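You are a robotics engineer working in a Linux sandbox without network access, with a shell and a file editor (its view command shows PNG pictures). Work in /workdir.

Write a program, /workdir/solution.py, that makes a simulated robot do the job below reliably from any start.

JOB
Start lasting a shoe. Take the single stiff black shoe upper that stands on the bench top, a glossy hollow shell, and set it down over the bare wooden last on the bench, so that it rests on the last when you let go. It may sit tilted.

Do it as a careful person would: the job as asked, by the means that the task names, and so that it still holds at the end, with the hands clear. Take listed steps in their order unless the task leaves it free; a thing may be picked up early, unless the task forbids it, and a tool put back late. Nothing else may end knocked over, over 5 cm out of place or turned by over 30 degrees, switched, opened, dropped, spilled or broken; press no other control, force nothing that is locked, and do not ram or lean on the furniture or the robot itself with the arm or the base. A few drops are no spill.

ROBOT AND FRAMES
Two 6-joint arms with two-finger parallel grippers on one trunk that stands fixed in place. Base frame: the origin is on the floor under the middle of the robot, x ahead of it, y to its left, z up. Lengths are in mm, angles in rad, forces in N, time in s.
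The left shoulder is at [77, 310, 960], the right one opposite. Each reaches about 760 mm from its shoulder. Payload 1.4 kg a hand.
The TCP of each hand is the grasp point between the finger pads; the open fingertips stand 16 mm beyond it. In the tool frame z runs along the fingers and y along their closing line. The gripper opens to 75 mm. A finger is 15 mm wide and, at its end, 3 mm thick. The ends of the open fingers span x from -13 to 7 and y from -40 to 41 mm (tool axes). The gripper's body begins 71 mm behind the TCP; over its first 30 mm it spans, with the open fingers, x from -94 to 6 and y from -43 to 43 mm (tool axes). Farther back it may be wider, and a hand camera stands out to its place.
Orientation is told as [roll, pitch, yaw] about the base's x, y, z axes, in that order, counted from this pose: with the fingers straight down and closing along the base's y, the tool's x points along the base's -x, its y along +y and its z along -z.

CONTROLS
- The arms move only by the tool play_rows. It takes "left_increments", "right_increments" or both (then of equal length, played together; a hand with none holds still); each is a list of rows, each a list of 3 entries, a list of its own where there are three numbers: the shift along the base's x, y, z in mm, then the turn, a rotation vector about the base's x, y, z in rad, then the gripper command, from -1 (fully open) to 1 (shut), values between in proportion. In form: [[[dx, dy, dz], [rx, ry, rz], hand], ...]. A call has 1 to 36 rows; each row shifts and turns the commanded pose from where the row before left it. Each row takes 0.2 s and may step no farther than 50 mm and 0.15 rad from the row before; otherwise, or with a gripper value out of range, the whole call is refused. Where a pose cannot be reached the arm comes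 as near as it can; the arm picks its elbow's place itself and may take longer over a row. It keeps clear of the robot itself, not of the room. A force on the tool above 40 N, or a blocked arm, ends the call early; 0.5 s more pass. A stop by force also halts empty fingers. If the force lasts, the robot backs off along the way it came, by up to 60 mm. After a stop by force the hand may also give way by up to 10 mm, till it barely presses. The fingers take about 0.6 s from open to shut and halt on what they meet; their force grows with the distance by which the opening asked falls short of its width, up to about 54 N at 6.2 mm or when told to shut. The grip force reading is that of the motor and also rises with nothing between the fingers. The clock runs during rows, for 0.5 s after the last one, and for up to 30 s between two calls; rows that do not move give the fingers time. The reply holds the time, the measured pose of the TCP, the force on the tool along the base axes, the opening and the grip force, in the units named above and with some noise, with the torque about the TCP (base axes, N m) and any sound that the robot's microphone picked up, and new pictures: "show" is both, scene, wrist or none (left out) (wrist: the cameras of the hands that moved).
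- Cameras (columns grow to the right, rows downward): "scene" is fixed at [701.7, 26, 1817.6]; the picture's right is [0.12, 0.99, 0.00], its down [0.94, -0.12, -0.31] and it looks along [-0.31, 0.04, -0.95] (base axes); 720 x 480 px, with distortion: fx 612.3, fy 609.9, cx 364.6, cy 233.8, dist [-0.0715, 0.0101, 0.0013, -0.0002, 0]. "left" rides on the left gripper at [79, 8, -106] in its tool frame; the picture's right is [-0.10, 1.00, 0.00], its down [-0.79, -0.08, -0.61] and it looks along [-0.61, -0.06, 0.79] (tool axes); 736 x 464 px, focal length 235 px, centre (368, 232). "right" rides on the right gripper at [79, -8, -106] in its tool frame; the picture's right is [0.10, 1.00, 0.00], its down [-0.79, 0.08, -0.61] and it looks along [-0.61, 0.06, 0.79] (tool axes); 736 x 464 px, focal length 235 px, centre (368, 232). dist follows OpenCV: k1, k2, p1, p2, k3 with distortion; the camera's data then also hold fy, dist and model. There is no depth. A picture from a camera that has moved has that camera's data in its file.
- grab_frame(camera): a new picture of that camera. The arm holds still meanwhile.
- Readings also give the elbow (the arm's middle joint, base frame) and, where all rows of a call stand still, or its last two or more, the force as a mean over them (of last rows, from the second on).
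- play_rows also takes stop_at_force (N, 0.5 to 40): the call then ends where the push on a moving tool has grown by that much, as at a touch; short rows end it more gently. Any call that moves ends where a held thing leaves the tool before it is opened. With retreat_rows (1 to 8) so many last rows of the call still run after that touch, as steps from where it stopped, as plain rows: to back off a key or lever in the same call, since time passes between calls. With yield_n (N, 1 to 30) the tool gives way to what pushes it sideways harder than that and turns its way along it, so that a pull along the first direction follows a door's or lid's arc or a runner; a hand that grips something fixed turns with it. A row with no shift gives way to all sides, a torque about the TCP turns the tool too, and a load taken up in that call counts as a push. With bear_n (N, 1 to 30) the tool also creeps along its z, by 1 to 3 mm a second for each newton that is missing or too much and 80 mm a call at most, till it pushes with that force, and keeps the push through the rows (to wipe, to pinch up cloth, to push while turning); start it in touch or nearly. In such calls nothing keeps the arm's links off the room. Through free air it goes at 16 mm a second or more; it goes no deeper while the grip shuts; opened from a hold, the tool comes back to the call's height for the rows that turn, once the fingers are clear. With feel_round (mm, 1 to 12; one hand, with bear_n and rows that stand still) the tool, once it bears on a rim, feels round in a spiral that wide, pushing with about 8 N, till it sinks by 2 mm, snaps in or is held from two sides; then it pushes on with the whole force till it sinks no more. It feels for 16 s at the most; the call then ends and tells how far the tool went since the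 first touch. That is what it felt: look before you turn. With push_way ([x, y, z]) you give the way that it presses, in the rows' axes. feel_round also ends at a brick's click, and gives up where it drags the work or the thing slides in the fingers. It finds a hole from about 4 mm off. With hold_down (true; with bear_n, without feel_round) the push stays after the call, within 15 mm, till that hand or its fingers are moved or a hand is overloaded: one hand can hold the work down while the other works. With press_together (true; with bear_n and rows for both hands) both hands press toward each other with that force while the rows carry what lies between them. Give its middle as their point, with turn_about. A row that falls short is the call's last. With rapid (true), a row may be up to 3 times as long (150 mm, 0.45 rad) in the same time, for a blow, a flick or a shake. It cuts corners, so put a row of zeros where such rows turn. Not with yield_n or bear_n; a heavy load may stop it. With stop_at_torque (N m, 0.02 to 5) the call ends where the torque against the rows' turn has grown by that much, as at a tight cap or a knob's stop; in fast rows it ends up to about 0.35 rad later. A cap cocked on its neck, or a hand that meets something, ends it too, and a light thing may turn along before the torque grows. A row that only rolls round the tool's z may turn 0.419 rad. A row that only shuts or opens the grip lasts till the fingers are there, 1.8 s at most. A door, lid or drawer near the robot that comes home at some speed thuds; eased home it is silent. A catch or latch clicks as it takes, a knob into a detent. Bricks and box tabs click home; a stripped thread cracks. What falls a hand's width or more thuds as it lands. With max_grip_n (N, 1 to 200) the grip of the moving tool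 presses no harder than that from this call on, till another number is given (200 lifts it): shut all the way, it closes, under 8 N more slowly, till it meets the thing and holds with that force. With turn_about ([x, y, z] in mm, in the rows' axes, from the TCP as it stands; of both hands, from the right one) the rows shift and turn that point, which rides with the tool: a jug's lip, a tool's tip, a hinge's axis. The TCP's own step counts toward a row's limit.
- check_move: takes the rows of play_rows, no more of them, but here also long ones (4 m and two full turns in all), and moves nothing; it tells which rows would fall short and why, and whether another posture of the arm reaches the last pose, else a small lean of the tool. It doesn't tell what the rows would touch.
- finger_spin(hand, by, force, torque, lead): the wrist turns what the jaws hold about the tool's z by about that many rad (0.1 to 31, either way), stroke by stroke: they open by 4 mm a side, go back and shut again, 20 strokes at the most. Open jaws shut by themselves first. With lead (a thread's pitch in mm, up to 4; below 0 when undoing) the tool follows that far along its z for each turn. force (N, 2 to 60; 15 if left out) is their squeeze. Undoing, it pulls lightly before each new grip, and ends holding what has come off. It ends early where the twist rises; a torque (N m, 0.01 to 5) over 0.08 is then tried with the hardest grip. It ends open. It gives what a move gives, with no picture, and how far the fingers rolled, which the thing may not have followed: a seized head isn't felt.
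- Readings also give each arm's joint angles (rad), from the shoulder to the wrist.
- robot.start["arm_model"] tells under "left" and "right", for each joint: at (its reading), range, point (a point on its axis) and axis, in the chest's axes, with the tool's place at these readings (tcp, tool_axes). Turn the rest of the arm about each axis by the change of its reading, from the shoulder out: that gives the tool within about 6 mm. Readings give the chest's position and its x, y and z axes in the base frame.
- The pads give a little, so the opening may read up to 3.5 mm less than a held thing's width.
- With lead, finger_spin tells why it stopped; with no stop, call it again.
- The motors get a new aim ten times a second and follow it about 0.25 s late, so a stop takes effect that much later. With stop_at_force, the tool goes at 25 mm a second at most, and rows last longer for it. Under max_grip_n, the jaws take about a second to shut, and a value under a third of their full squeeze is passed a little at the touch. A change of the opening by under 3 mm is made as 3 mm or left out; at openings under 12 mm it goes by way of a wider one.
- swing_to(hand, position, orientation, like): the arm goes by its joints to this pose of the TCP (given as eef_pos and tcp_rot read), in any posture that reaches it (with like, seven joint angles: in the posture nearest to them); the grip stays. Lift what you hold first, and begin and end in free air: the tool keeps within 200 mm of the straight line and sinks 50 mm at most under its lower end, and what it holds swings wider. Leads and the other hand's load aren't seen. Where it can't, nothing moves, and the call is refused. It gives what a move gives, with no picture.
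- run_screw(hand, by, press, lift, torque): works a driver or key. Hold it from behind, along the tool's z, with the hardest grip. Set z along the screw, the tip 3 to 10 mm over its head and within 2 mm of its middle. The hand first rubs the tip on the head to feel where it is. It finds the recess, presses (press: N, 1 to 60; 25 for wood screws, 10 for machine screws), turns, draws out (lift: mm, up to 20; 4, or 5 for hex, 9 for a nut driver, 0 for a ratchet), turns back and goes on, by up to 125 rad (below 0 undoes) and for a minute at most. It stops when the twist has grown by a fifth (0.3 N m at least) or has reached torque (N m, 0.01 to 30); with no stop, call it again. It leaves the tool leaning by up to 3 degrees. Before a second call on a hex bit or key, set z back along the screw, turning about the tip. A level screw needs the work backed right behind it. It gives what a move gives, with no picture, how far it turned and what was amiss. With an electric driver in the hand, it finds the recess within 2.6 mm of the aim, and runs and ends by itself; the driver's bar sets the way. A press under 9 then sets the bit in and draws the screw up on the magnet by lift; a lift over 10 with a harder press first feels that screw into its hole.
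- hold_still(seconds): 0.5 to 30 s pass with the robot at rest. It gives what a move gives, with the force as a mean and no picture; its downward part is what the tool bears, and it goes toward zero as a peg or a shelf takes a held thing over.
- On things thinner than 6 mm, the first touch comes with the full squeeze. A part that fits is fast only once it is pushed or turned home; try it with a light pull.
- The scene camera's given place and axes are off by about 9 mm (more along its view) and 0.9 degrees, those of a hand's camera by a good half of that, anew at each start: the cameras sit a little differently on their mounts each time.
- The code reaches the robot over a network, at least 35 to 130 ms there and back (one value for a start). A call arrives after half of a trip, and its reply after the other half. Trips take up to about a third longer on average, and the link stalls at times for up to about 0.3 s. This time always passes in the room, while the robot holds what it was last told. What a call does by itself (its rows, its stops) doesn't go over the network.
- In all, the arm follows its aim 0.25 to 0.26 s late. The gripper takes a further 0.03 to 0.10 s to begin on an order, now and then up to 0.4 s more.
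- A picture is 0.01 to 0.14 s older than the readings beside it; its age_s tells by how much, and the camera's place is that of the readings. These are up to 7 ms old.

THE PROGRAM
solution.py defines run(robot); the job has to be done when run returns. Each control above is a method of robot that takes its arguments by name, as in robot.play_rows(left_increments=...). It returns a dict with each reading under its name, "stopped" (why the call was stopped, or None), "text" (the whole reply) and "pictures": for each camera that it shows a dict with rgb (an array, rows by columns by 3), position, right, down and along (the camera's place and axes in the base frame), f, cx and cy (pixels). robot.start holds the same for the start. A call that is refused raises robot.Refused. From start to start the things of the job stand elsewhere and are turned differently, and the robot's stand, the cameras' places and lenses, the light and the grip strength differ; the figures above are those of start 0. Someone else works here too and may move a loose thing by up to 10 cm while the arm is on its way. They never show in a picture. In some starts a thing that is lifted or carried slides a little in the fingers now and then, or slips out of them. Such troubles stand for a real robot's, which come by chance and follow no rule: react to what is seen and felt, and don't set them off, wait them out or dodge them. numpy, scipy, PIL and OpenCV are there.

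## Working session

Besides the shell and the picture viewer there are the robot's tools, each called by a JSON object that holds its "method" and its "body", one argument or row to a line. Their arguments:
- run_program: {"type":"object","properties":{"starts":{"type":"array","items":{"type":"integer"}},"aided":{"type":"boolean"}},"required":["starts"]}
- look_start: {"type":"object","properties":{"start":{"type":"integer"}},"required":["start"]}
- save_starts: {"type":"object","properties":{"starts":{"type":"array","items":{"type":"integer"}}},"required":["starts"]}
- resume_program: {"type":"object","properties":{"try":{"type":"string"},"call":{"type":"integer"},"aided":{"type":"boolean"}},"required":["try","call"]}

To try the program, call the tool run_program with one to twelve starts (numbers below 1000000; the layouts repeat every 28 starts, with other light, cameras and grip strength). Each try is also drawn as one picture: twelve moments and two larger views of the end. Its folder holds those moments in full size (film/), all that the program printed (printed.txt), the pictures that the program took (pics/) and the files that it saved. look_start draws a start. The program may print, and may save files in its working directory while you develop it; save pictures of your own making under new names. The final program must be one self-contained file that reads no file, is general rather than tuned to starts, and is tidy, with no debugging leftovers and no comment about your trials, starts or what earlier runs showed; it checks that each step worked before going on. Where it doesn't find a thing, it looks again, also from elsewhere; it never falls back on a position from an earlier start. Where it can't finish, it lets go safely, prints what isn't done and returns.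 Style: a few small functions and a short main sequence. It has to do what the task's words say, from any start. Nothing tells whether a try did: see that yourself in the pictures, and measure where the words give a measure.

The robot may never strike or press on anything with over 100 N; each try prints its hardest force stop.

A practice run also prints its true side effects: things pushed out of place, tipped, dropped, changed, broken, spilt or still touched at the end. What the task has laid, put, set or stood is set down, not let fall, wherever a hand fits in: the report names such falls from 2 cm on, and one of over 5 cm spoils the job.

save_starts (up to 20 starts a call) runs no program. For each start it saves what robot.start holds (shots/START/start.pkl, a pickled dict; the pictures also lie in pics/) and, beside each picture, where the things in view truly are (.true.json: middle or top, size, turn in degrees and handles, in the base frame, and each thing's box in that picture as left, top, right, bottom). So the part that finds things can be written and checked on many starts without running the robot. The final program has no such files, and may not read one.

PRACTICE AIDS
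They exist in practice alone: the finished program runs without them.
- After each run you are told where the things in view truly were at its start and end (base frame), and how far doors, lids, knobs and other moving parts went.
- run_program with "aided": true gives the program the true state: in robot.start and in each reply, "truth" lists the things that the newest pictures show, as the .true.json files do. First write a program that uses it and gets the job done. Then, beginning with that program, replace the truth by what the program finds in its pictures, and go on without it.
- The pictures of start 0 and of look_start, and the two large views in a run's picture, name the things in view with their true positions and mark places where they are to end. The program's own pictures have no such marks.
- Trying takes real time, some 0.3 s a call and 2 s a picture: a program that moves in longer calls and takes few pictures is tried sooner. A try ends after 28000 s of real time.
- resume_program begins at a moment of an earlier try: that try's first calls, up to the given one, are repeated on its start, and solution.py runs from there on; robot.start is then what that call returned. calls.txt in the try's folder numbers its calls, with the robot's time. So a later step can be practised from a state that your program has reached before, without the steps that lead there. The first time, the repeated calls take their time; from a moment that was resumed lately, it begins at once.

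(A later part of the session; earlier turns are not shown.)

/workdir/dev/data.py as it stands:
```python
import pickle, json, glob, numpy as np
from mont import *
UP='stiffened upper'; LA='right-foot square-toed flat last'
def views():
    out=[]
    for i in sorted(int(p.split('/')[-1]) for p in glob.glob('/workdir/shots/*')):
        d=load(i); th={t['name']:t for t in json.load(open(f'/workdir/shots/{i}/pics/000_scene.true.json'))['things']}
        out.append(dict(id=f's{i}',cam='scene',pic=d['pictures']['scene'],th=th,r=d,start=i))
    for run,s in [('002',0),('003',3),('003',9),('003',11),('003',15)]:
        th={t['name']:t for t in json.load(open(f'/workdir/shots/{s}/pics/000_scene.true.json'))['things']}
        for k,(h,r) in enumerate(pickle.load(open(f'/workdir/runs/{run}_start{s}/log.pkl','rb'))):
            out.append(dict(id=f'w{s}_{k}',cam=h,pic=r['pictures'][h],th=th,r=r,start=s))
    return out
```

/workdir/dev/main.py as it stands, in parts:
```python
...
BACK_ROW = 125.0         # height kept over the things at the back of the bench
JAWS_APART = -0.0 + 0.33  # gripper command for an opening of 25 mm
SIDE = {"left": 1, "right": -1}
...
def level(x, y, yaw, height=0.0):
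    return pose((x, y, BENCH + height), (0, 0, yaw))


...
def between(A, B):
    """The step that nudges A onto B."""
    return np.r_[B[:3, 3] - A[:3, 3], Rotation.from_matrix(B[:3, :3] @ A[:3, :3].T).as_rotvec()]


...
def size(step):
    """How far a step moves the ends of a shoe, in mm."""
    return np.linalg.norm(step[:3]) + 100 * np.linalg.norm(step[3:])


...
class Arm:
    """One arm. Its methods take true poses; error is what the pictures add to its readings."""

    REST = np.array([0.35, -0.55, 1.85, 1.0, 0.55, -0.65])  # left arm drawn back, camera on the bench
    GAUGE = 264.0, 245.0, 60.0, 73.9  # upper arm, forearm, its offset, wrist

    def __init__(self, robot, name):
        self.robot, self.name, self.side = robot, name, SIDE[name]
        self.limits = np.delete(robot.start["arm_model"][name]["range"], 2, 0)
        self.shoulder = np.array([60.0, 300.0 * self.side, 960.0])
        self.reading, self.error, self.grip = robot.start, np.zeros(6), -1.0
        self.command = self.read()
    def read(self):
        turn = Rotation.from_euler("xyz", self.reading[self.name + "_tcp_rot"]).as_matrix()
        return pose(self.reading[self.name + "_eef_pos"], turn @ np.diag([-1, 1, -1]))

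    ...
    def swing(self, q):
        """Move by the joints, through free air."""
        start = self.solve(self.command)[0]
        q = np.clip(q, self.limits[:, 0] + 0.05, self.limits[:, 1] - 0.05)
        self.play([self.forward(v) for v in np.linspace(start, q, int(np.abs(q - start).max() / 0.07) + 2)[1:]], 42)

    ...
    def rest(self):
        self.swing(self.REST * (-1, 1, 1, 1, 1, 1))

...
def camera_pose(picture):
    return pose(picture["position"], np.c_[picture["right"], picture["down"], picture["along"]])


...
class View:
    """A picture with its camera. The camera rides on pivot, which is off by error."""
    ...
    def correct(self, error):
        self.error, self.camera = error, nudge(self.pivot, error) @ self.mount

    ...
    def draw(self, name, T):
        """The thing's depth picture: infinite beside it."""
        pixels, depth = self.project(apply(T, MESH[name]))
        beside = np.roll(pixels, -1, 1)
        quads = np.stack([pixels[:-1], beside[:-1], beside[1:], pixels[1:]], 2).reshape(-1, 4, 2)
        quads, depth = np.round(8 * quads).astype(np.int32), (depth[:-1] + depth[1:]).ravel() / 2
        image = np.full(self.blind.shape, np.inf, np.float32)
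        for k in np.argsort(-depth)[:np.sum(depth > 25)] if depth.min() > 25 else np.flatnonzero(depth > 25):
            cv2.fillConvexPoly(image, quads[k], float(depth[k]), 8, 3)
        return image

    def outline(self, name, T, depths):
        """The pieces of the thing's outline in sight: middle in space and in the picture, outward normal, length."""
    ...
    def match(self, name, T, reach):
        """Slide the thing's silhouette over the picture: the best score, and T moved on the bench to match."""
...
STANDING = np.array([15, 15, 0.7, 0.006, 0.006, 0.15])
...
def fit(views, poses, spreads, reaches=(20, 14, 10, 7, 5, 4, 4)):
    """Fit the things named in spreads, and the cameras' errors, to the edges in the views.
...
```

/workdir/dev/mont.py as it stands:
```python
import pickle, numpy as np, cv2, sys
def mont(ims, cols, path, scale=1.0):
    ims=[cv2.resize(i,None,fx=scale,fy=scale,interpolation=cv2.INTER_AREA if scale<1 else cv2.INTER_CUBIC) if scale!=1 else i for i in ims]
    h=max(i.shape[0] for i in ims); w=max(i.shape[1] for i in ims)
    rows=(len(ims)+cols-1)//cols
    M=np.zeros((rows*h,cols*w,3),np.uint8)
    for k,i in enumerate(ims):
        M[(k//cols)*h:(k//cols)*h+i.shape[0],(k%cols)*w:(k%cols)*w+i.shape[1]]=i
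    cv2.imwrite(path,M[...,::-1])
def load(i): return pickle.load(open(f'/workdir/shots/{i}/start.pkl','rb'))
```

View /workdir/dev/a.png

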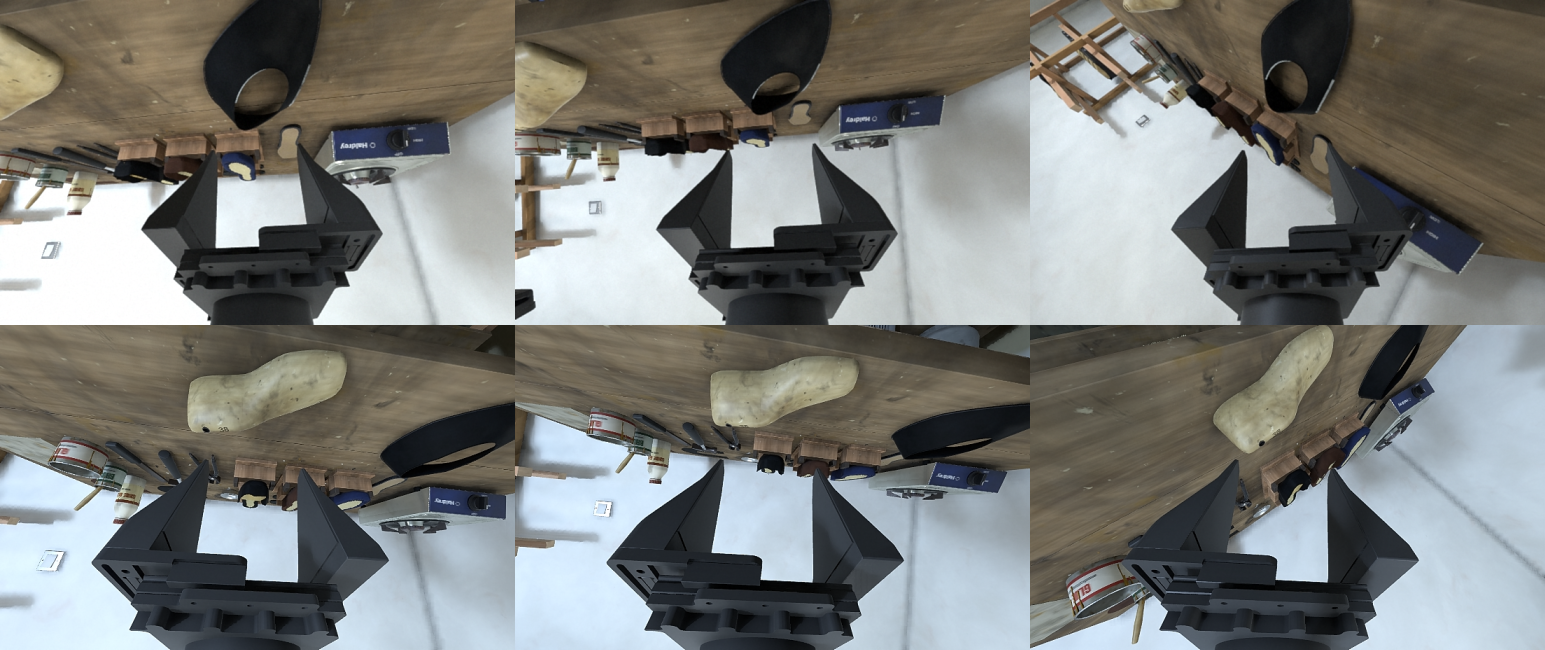

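```bash
cd /workdir/dev; python3 - <<'E'
s=open('main.py').read()
s=s.replace('JAWS_APART = -0.0 + 0.33  # gripper command for an opening of 25 mm','JAWS_APART = 0.33        # gripper command for an opening of 25 mm')
s=s.replace('REST = np.array([0.35, -0.55, 1.85, 1.0, 0.55, -0.65])  # left arm drawn back, camera on the bench','REST = np.array([-0.14, -0.45, 1.71, 1.21, 0.96, -0.63])  # drawn back, the camera on the bench')
s=s.replace('self.swing(self.REST * (-1, 1, 1, 1, 1, 1))','self.swing(self.REST)')
s=s.replace('''        for k in np.argsort(-depth)[:np.sum(depth > 25)] if depth.min() > 25 else np.flatnonzero(depth > 25):
''','''        for k in np.argsort(-depth)[:np.sum(depth > 25)]:
''')
open('main.py','w').write(s)
E
cat > off.py <<'E'
exec(open('/workdir/dev/main.py').read())
from data import *
import time
class FakeRobot:
    def __init__(s,start): s.start=start
def true_pose(t):
    return level(t['centre'][0],t['centre'][1],np.radians(t['yaw']))
def mkview(v):
    st=load(v['start']); rb=FakeRobot(st); arms=[Arm(rb,n) for n in SIDE]
    mounts={'scene':np.eye(4)}
    for a in arms: mounts[a.name]=np.linalg.inv(a.read())@camera_pose(st['pictures'][a.name])
    for a in arms: a.reading=v['r']
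    sp=np.array([5,5,7,.009,.009,.009]) if v['cam']=='scene' else np.array([6,6,6,.025,.025,.025])
    return View(v['pic'],mounts[v['cam']],np.zeros(6),sp,arms)
def overlay(view,poses):
    im=view.rgb.copy()
    depths={n:view.draw(n,T) for n,T in poses.items()}
    for n,T in poses.items():
        _,px,_,_=view.outline(n,T,depths)
        for p in px: cv2.circle(im,tuple(np.round(p).astype(int)),1,(255,0,0) if n=='upper' else (0,255,0),-1)
    c,_=cv2.findContours(view.blind,cv2.RETR_LIST,cv2.CHAIN_APPROX_NONE); cv2.drawContours(im,c,-1,(0,128,255),1)
    return im
E
cat > t.py <<'E'
exec(open('off.py').read())
V=views(); ims=[]
for v in V[:20]+V[20::6]:
    t=time.time(); w=mkview(v); t1=time.time()-t
    P={'upper':true_pose(v['th'][UP]),'last':true_pose(v['th'][LA])}
    t=time.time(); Q,sup=fit([w],P,{'upper':STANDING,'last':STANDING}); t2=time.time()-t
    print(v['id'],round(t1,2),round(t2,2),[ (np.round(between(P[n],Q[n])*[1,1,1,57,57,57],1)[[0,1,5]].tolist(),sup[n].round().tolist()) for n in P], np.round(w.error*[1,1,1,57,57,57],1))
    ims.append(overlay(w,Q))
mont(ims[:3]+ims[20:29],3,'a.png',0.8)
E
python3 t.py
```

```text
s0 0.04 0.03 [([1.1, -6.3, 0.3], [[946.0, 951.0]]), ([2.2, -3.3, 0.7], [[591.0, 602.0]])] [-0.4  1.1 -0.9  0.2 -0.1 -0.1]
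s1 0.03 0.03 [([4.4, 0.9, 0.1], [[953.0, 953.0]]), ([3.1, 3.0, 1.5], [[561.0, 567.0]])] [-0.8 -0.4  1.4 -0.   0.2 -0. ]
s2 0.02 0.02 [([6.1, -0.1, 0.2], [[969.0, 969.0]]), ([9.0, 1.2, 0.6], [[527.0, 576.0]])] [-1.7 -0.1 -2.9  0.2  0.5 -0.2]
s3 0.01 0.02 [([3.9, -5.4, -1.2], [[971.0, 971.0]]), ([-1.3, -2.6, 0.3], [[520.0, 569.0]])] [-0.3  0.9 -2.2  0.2  0.   0. ]
s4 0.02 0.02 [([-0.8, -5.2, -0.2], [[982.0, 982.0]]), ([-1.1, -2.7, 0.2], [[537.0, 554.0]])] [ 0.2  0.9 -5.1  0.4 -0.2 -0. ]
s5 0.02 0.02 [([10.8, -0.8, -0.1], [[970.0, 970.0]]), ([7.8, -3.0, 0.4], [[548.0, 562.0]])] [-2.1  0.4 -3.1  0.   0.3  0. ]
s6 0.01 0.02 [([0.5, -6.1, -0.2], [[970.0, 970.0]]), ([-2.9, -6.0, 0.1], [[526.0, 557.0]])] [ 0.3  1.3 -1.3  0.3 -0.1  0. ]
s7 0.02 0.02 [([8.3, 4.7, -0.7], [[982.0, 982.0]]), ([6.5, 8.1, 1.3], [[484.0, 562.0]])] [-1.6 -1.4 -8.3  0.1  0.3 -0.1]
s8 0.01 0.02 [([1.4, -3.5, -0.7], [[959.0, 959.0]]), ([-1.9, -2.9, 2.0], [[530.0, 555.0]])] [ 0.   0.7  3.4  0.2 -0.   0. ]
s9 0.02 0.02 [([3.4, -9.6, 0.1], [[977.0, 977.0]]), ([2.9, -10.3, 0.2], [[575.0, 575.0]])] [-0.7  2.2  7.1  0.6 -0.  -0. ]
s10 0.01 0.02 [([-7.2, 6.1, -0.1], [[966.0, 966.0]]), ([-7.8, 3.9, 0.6], [[488.0, 557.0]])] [ 1.7 -1.1  0.7 -0.1 -0.4 -0. ]
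s11 0.01 0.02 [([0.7, -7.2, -0.0], [[973.0, 973.0]]), ([2.9, -5.6, 1.4], [[526.0, 557.0]])] [ -0.4   1.4 -10.4   0.4  -0.   -0. ]
s12 0.02 0.02 [([3.7, -5.9, 0.0], [[963.0, 963.0]]), ([4.0, -4.0, 1.0], [[565.0, 565.0]])] [-0.9  1.1  3.3  0.3  0.1  0. ]
s13 0.01 0.02 [([7.0, 6.5, -0.3], [[973.0, 973.0]]), ([1.1, 6.1, -0.3], [[545.0, 599.0]])] [ -0.9  -1.4 -12.1   0.3   0.2  -0. ]
s14 0.01 0.02 [([-4.5, -5.2, 1.1], [[927.0, 927.0]]), ([1.9, -3.9, 1.0], [[475.0, 559.0]])] [  0.3   1.  -13.1   0.5   0.6   0.1]
s15 0.02 0.02 [([10.2, -2.1, -0.3], [[978.0, 978.0]]), ([5.2, 1.9, -0.2], [[429.0, 498.0]])] [-1.7  0.   0.4  0.3  0.3 -0.1]
s16 0.02 0.02 [([-5.9, 2.6, 0.4], [[949.0, 949.0]]), ([-6.5, 3.5, 1.0], [[451.0, 541.0]])] [ 1.4 -0.7 -2.5 -0.2 -0.4 -0. ]
s17 0.02 0.02 [([3.3, -9.5, -1.0], [[936.0, 969.0]]), ([1.6, -5.5, -0.9], [[499.0, 601.0]])] [-0.5  1.7 -2.2  0.6  0.2 -0.1]
s18 0.02 0.02 [([6.6, 6.9, 0.1], [[970.0, 970.0]]), ([4.1, 10.9, 0.2], [[433.0, 433.0]])] [-1.2 -2.   3.8 -0.4  0.1 -0.1]
s19 0.02 0.02 [([3.2, -3.3, 0.6], [[969.0, 969.0]]), ([2.9, -3.4, 1.6], [[511.0, 539.0]])] [-0.7  0.8  0.   0.4  0.1 -0. ]
w0_0 0.01 0.02 [([8.6, -1.3, 0.8], [[820.0, 820.0]]), ([8.9, 0.4, -2.6], [[206.0, 232.0]])] [-2.8  0.1 -2.  -1.2 -0.5 -0.5]
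w3_0 0.01 0.03 [([0.4, 2.3, -0.6], [[946.0, 957.0]]), ([-2.7, 6.1, -0.8], [[433.0, 508.0]])] [ 0.4 -1.4  2.3 -0.8 -0.5  0.1]
w3_6 0.01 0.02 [([4.0, 1.0, -1.1], [[735.0, 743.0]]), ([0.8, 2.4, -1.3], [[541.0, 600.0]])] [-0.8 -0.5  7.1 -1.5 -0.6 -0.1]
w3_12 0.01 0.02 [([3.6, 6.7, -0.3], [[550.0, 562.0]]), ([-1.1, -1.0, -1.1], [[498.0, 591.0]])] [-0.4 -0.9  8.6 -0.6 -2.   0.2]
w9_1 0.01 0.02 [([5.4, -7.9, 2.9], [[723.0, 835.0]]), ([2.7, -4.8, -1.9], [[684.0, 686.0]])] [ -1.3   2.  -13.5   0.1   1.9  -0. ]
w9_7 0.01 0.02 [([5.7, -10.0, 1.0], [[884.0, 938.0]]), ([0.3, -5.9, -1.9], [[644.0, 664.0]])] [-1.   2.6 -7.2  0.   1.7  0.1]
w9_13 0.01 0.02 [([13.6, 5.0, -0.7], [[762.0, 853.0]]), ([-1.9, 2.3, -2.3], [[475.0, 488.0]])] [-1.9 -1.2  5.  -4.  -2.2  0.7]
w11_2 0.01 0.03 [([-3.6, -1.2, -2.1], [[737.0, 743.0]]), ([-3.1, -1.4, 3.2], [[706.0, 743.0]])] [ 1.1  0.4  2.3 -2.8 -0.3  0.2]
w11_8 0.01 0.03 [([-3.8, -2.7, -1.9], [[758.0, 758.0]]), ([-7.7, 0.4, 1.6], [[717.0, 739.0]])] [ 1.8  0.4  1.  -2.6 -0.5  0.5]
w11_14 0.01 0.02 [([9.4, 4.1, 1.6], [[811.0, 939.0]]), ([0.5, 1.0, -1.0], [[549.0, 564.0]])] [-1.6 -0.8 -4.2 -0.9  1.9  0.4]
w15_2 0.01 0.02 [([8.5, -5.2, -0.1], [[803.0, 808.0]]), ([3.1, 0.8, 1.9], [[536.0, 544.0]])] [-1.9  0.7  0.8  1.   0.2 -0.2]
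w15_8 0.01 0.02 [([7.0, -5.2, 0.0], [[899.0, 917.0]]), ([4.1, 0.6, 2.0], [[414.0, 469.0]])] [-1.8  0.7  5.   0.6 -0.1 -0.3]
w15_14 0.01 0.02 [([6.8, -4.7, -2.0], [[913.0, 982.0]]), ([-7.6, -1.8, -0.1], [[553.0, 572.0]])] [  0.1   1.  -11.4  -2.    0.9   0.5]
```

View /workdir/dev/a.png

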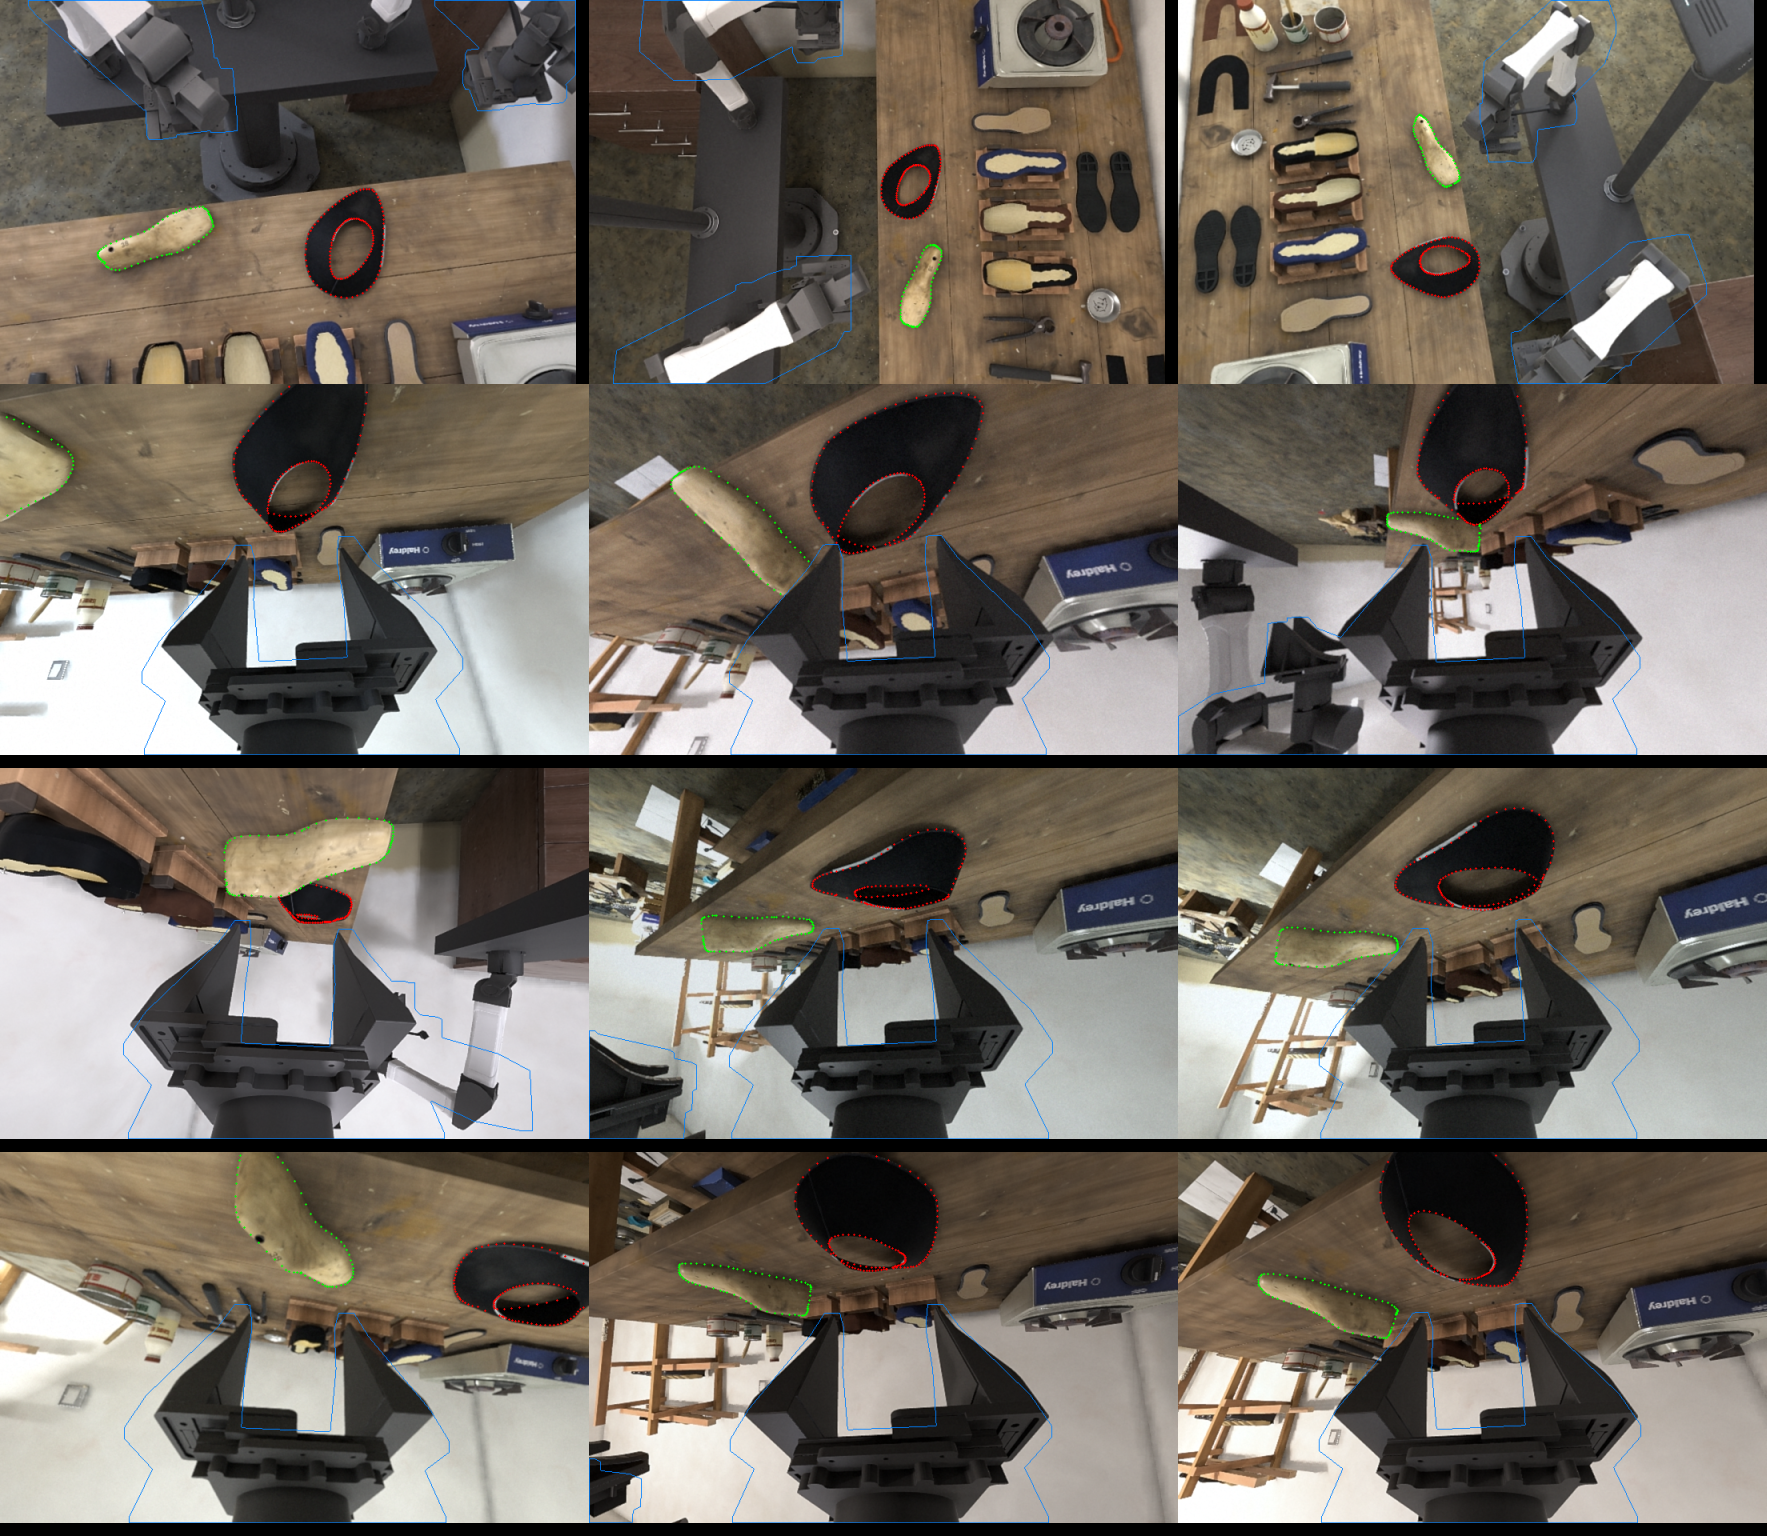

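```bash
cd /workdir/dev; cat > t.py <<'E'
exec(open('off.py').read())
V=views(); ims=[]
def search(view,name):
    found=sorted((view.match(name,level(520,y,yaw),int(130*view.focal[0]/1000)//2*2) for y in range(-360,361,180) for yaw in np.arange(24)*np.pi/12),key=lambda f:-f[0])
    out=[]
    for s,T in found:
        if all(size(between(T,U))>60 for _,U in out): out.append((s,T))
        if len(out)==6: break
    return out
for v in V[:20]:
    w=mkview(v)
    for name,key in (('upper',UP),('last',LA)):
        t=time.time(); c=search(w,name); T0=true_pose(v['th'][key]); row=[]
        for s,T in c:
            w.correct(np.zeros(6)); Q,sup=fit([w],{name:T},{name:STANDING},(10,7,5,4,4)); m=sup[name][0]
            s2=w.match(name,Q[name],2)[0]
            row.append(f"{s:.2f}/{s2:.2f}/{m[0]/max(m[1],1):.2f}:{size(between(Q[name],T0)):.0f}")
        w.correct(np.zeros(6))
        print(v['id'],name,round(time.time()-t,1),' '.join(row))
E
python3 t.py
```

```text
s0 upper 0.3 0.72/0.74/0.99:12 0.39/0.74/0.98:9 0.39/0.39/0.24:355 0.38/0.74/1.00:18 0.29/0.30/0.16:332 0.25/0.25/0.10:210
s0 last 0.4 0.59/0.60/0.98:9 0.46/0.46/0.31:315 0.28/0.29/0.46:392 0.26/0.44/0.32:450 0.23/0.26/0.14:294 0.22/0.31/0.17:362
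s1 upper 0.2 0.72/0.72/1.00:9 0.44/0.73/1.00:15 0.44/0.72/1.00:5 0.43/0.42/0.28:352 0.34/0.35/0.22:319 0.25/0.26/0.20:120
s1 last 0.3 0.67/0.74/0.98:11 0.52/0.53/0.35:314 0.46/0.44/0.53:386 0.44/0.72/0.66:29 0.39/0.38/0.25:359 0.38/0.43/0.27:63
s2 upper 0.2 0.61/0.66/1.00:20 0.43/0.66/1.00:22 0.37/0.66/1.00:15 0.34/0.35/0.25:333 0.28/0.23/0.19:122 0.28/0.29/0.23:311
s2 last 0.3 0.58/0.61/0.91:25 0.48/0.49/0.28:337 0.39/0.60/0.82:25 0.36/0.53/0.51:61 0.34/0.34/0.28:342 0.30/0.39/0.29:333
s3 upper 0.3 0.64/0.72/1.00:13 0.40/0.72/1.00:15 0.34/0.36/0.22:360 0.32/0.71/0.69:19 0.29/0.43/0.00:595 0.26/0.28/0.14:345
s3 last 0.3 0.67/0.69/0.92:6 0.47/0.43/0.28:318 0.42/0.44/0.31:61 0.39/0.00/0.00:446 0.39/0.57/0.31:37 0.37/0.38/0.34:353
s4 upper 0.4 0.65/0.68/1.00:12 0.37/0.37/0.20:374 0.34/0.68/1.00:15 0.33/0.68/0.98:12 0.25/0.01/0.11:116 0.25/0.28/0.10:333
s4 last 0.4 0.63/0.75/0.97:10 0.48/0.49/0.27:331 0.44/0.46/0.42:376 0.32/0.33/0.17:316 0.31/0.41/0.26:52 0.28/0.28/0.19:97
s5 upper 0.3 0.71/0.73/1.00:20 0.47/0.73/1.00:23 0.42/0.73/0.91:22 0.40/0.39/0.25:363 0.33/0.35/0.16:356 0.33/0.34/0.21:130
s5 last 0.3 0.65/0.68/0.98:16 0.48/0.47/0.21:329 0.38/0.43/0.36:382 0.34/0.42/0.41:395 0.30/0.42/0.31:323 0.29/0.36/0.15:269
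s6 upper 0.2 0.69/0.69/1.00:14 0.42/0.42/0.24:366 0.42/0.69/1.00:19 0.40/0.69/1.00:16 0.33/0.35/0.20:336 0.32/0.37/0.22:341
s6 last 0.3 0.62/0.65/0.94:13 0.51/0.51/0.39:329 0.34/0.43/0.31:319 0.33/0.41/0.43:391 0.28/0.36/0.37:409 0.25/0.52/0.36:32
s7 upper 0.3 0.59/0.68/1.00:18 0.40/0.68/1.00:14 0.35/0.00/0.00:331 0.34/0.36/0.20:356 0.33/0.00/0.00:438 0.32/0.67/0.75:26
s7 last 0.4 0.59/0.61/0.78:19 0.50/0.50/0.32:323 0.34/0.00/0.00:853 0.30/0.00/0.00:805 0.30/0.00/0.00:739 0.28/0.27/0.20:314
s8 upper 0.3 0.58/0.61/1.00:8 0.39/0.60/1.00:11 0.35/0.35/0.26:354 0.31/0.60/0.86:13 0.29/0.34/0.33:347 0.24/0.27/0.20:316
s8 last 0.4 0.57/0.64/0.96:10 0.47/0.48/0.42:322 0.30/0.29/0.33:114 0.27/0.28/0.21:345 0.26/0.27/0.37:301 0.25/0.53/0.47:32
s9 upper 0.4 0.70/0.72/1.00:24 0.43/0.38/0.17:339 0.36/0.72/1.00:23 0.34/0.72/0.98:23 0.28/0.32/0.16:303 0.21/0.23/0.13:268
s9 last 0.4 0.65/0.68/1.00:24 0.48/0.49/0.26:337 0.35/0.39/0.25:348 0.27/0.28/0.24:101 0.25/0.26/0.16:333 0.24/0.25/0.13:89
s10 upper 0.3 0.69/0.69/1.00:19 0.43/0.42/0.31:364 0.40/0.69/1.00:18 0.35/0.69/1.00:23 0.34/0.37/0.25:344 0.31/0.29/0.23:289
s10 last 0.3 0.57/0.64/0.88:24 0.48/0.48/0.37:316 0.41/0.40/0.27:391 0.36/0.40/0.52:404 0.36/0.55/0.52:52 0.34/0.47/0.30:86
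s11 upper 0.3 0.66/0.66/1.00:15 0.40/0.37/0.23:372 0.35/0.66/0.98:14 0.33/0.66/1.00:20 0.28/0.31/0.16:335 0.27/0.31/0.20:331
s11 last 0.4 0.63/0.74/0.93:18 0.49/0.50/0.28:317 0.46/0.73/0.93:17 0.36/0.39/0.39:406 0.31/0.39/0.31:374 0.31/0.32/0.27:301
s12 upper 0.3 0.72/0.74/1.00:14 0.45/0.74/1.00:16 0.39/0.39/0.26:363 0.38/0.73/0.91:21 0.32/0.37/0.17:347 0.29/0.31/0.15:324
s12 last 0.4 0.69/0.70/1.00:14 0.52/0.51/0.35:325 0.43/0.21/0.34:435 0.37/0.35/0.35:370 0.33/0.19/0.24:148 0.30/0.27/0.00:488
s13 upper 0.3 0.68/0.72/1.00:13 0.50/0.72/0.94:19 0.40/0.40/0.18:359 0.36/0.18/0.10:167 0.32/0.31/0.19:122 0.31/0.19/0.11:187
s13 last 0.4 0.64/0.70/0.83:7 0.60/0.61/0.45:312 0.40/0.57/0.45:50 0.40/0.36/0.07:294 0.33/0.00/0.00:562 0.32/0.39/0.18:70
s14 upper 0.3 0.62/0.64/1.00:15 0.39/0.64/0.98:18 0.34/0.60/0.59:18 0.29/0.26/0.21:348 0.24/0.19/0.15:127 0.22/0.20/0.12:298
s14 last 0.4 0.55/0.59/0.79:21 0.44/0.39/0.27:325 0.25/0.25/0.30:318 0.25/0.30/0.31:107 0.24/0.34/0.38:378 0.23/0.24/0.40:84
s15 upper 0.3 0.64/0.69/1.00:18 0.37/0.15/0.13:309 0.37/0.37/0.25:371 0.33/0.69/1.00:22 0.32/0.15/0.17:275 0.31/0.69/0.99:25
s15 last 0.3 0.60/0.67/0.86:14 0.48/0.48/0.46:322 0.34/0.00/0.00:720 0.33/0.37/0.37:372 0.30/0.35/0.24:78 0.29/0.42/0.29:426
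s16 upper 0.3 0.70/0.76/1.00:18 0.53/0.76/1.00:22 0.42/0.43/0.22:335 0.36/0.75/0.98:13 0.35/0.40/0.24:323 0.34/0.43/0.25:98
s16 last 0.3 0.65/0.65/0.83:24 0.49/0.48/0.39:528 0.48/0.47/0.20:334 0.45/0.46/0.34:469 0.38/0.38/0.19:337 0.38/0.38/0.18:282
s17 upper 0.3 0.65/0.67/0.97:27 0.42/0.67/0.97:33 0.40/0.67/0.97:18 0.37/0.38/0.28:356 0.31/0.29/0.19:115 0.31/0.34/0.22:329
s17 last 0.4 0.61/0.68/0.92:25 0.58/0.59/0.52:327 0.52/0.54/0.36:548 0.50/0.49/0.41:347 0.49/0.48/0.58:360 0.45/0.46/0.36:358
s18 upper 0.3 0.61/0.63/1.00:24 0.37/0.63/1.00:20 0.36/0.36/0.23:355 0.30/0.63/0.95:32 0.30/0.33/0.26:338 0.21/0.21/0.14:107
s18 last 0.3 0.57/0.61/1.00:30 0.51/0.48/0.51:326 0.50/0.55/0.46:568 0.44/0.44/0.38:356 0.44/0.44/0.20:323 0.43/0.51/0.18:621
s19 upper 0.3 0.65/0.68/1.00:16 0.40/0.41/0.26:343 0.37/0.68/0.89:25 0.37/0.68/0.98:12 0.30/0.34/0.18:321 0.28/0.34/0.20:315
s19 last 0.3 0.53/0.63/0.96:13 0.51/0.52/0.52:318 0.42/0.45/0.33:459 0.38/0.40/0.46:389 0.32/0.50/0.41:305 0.32/0.35/0.36:413
```

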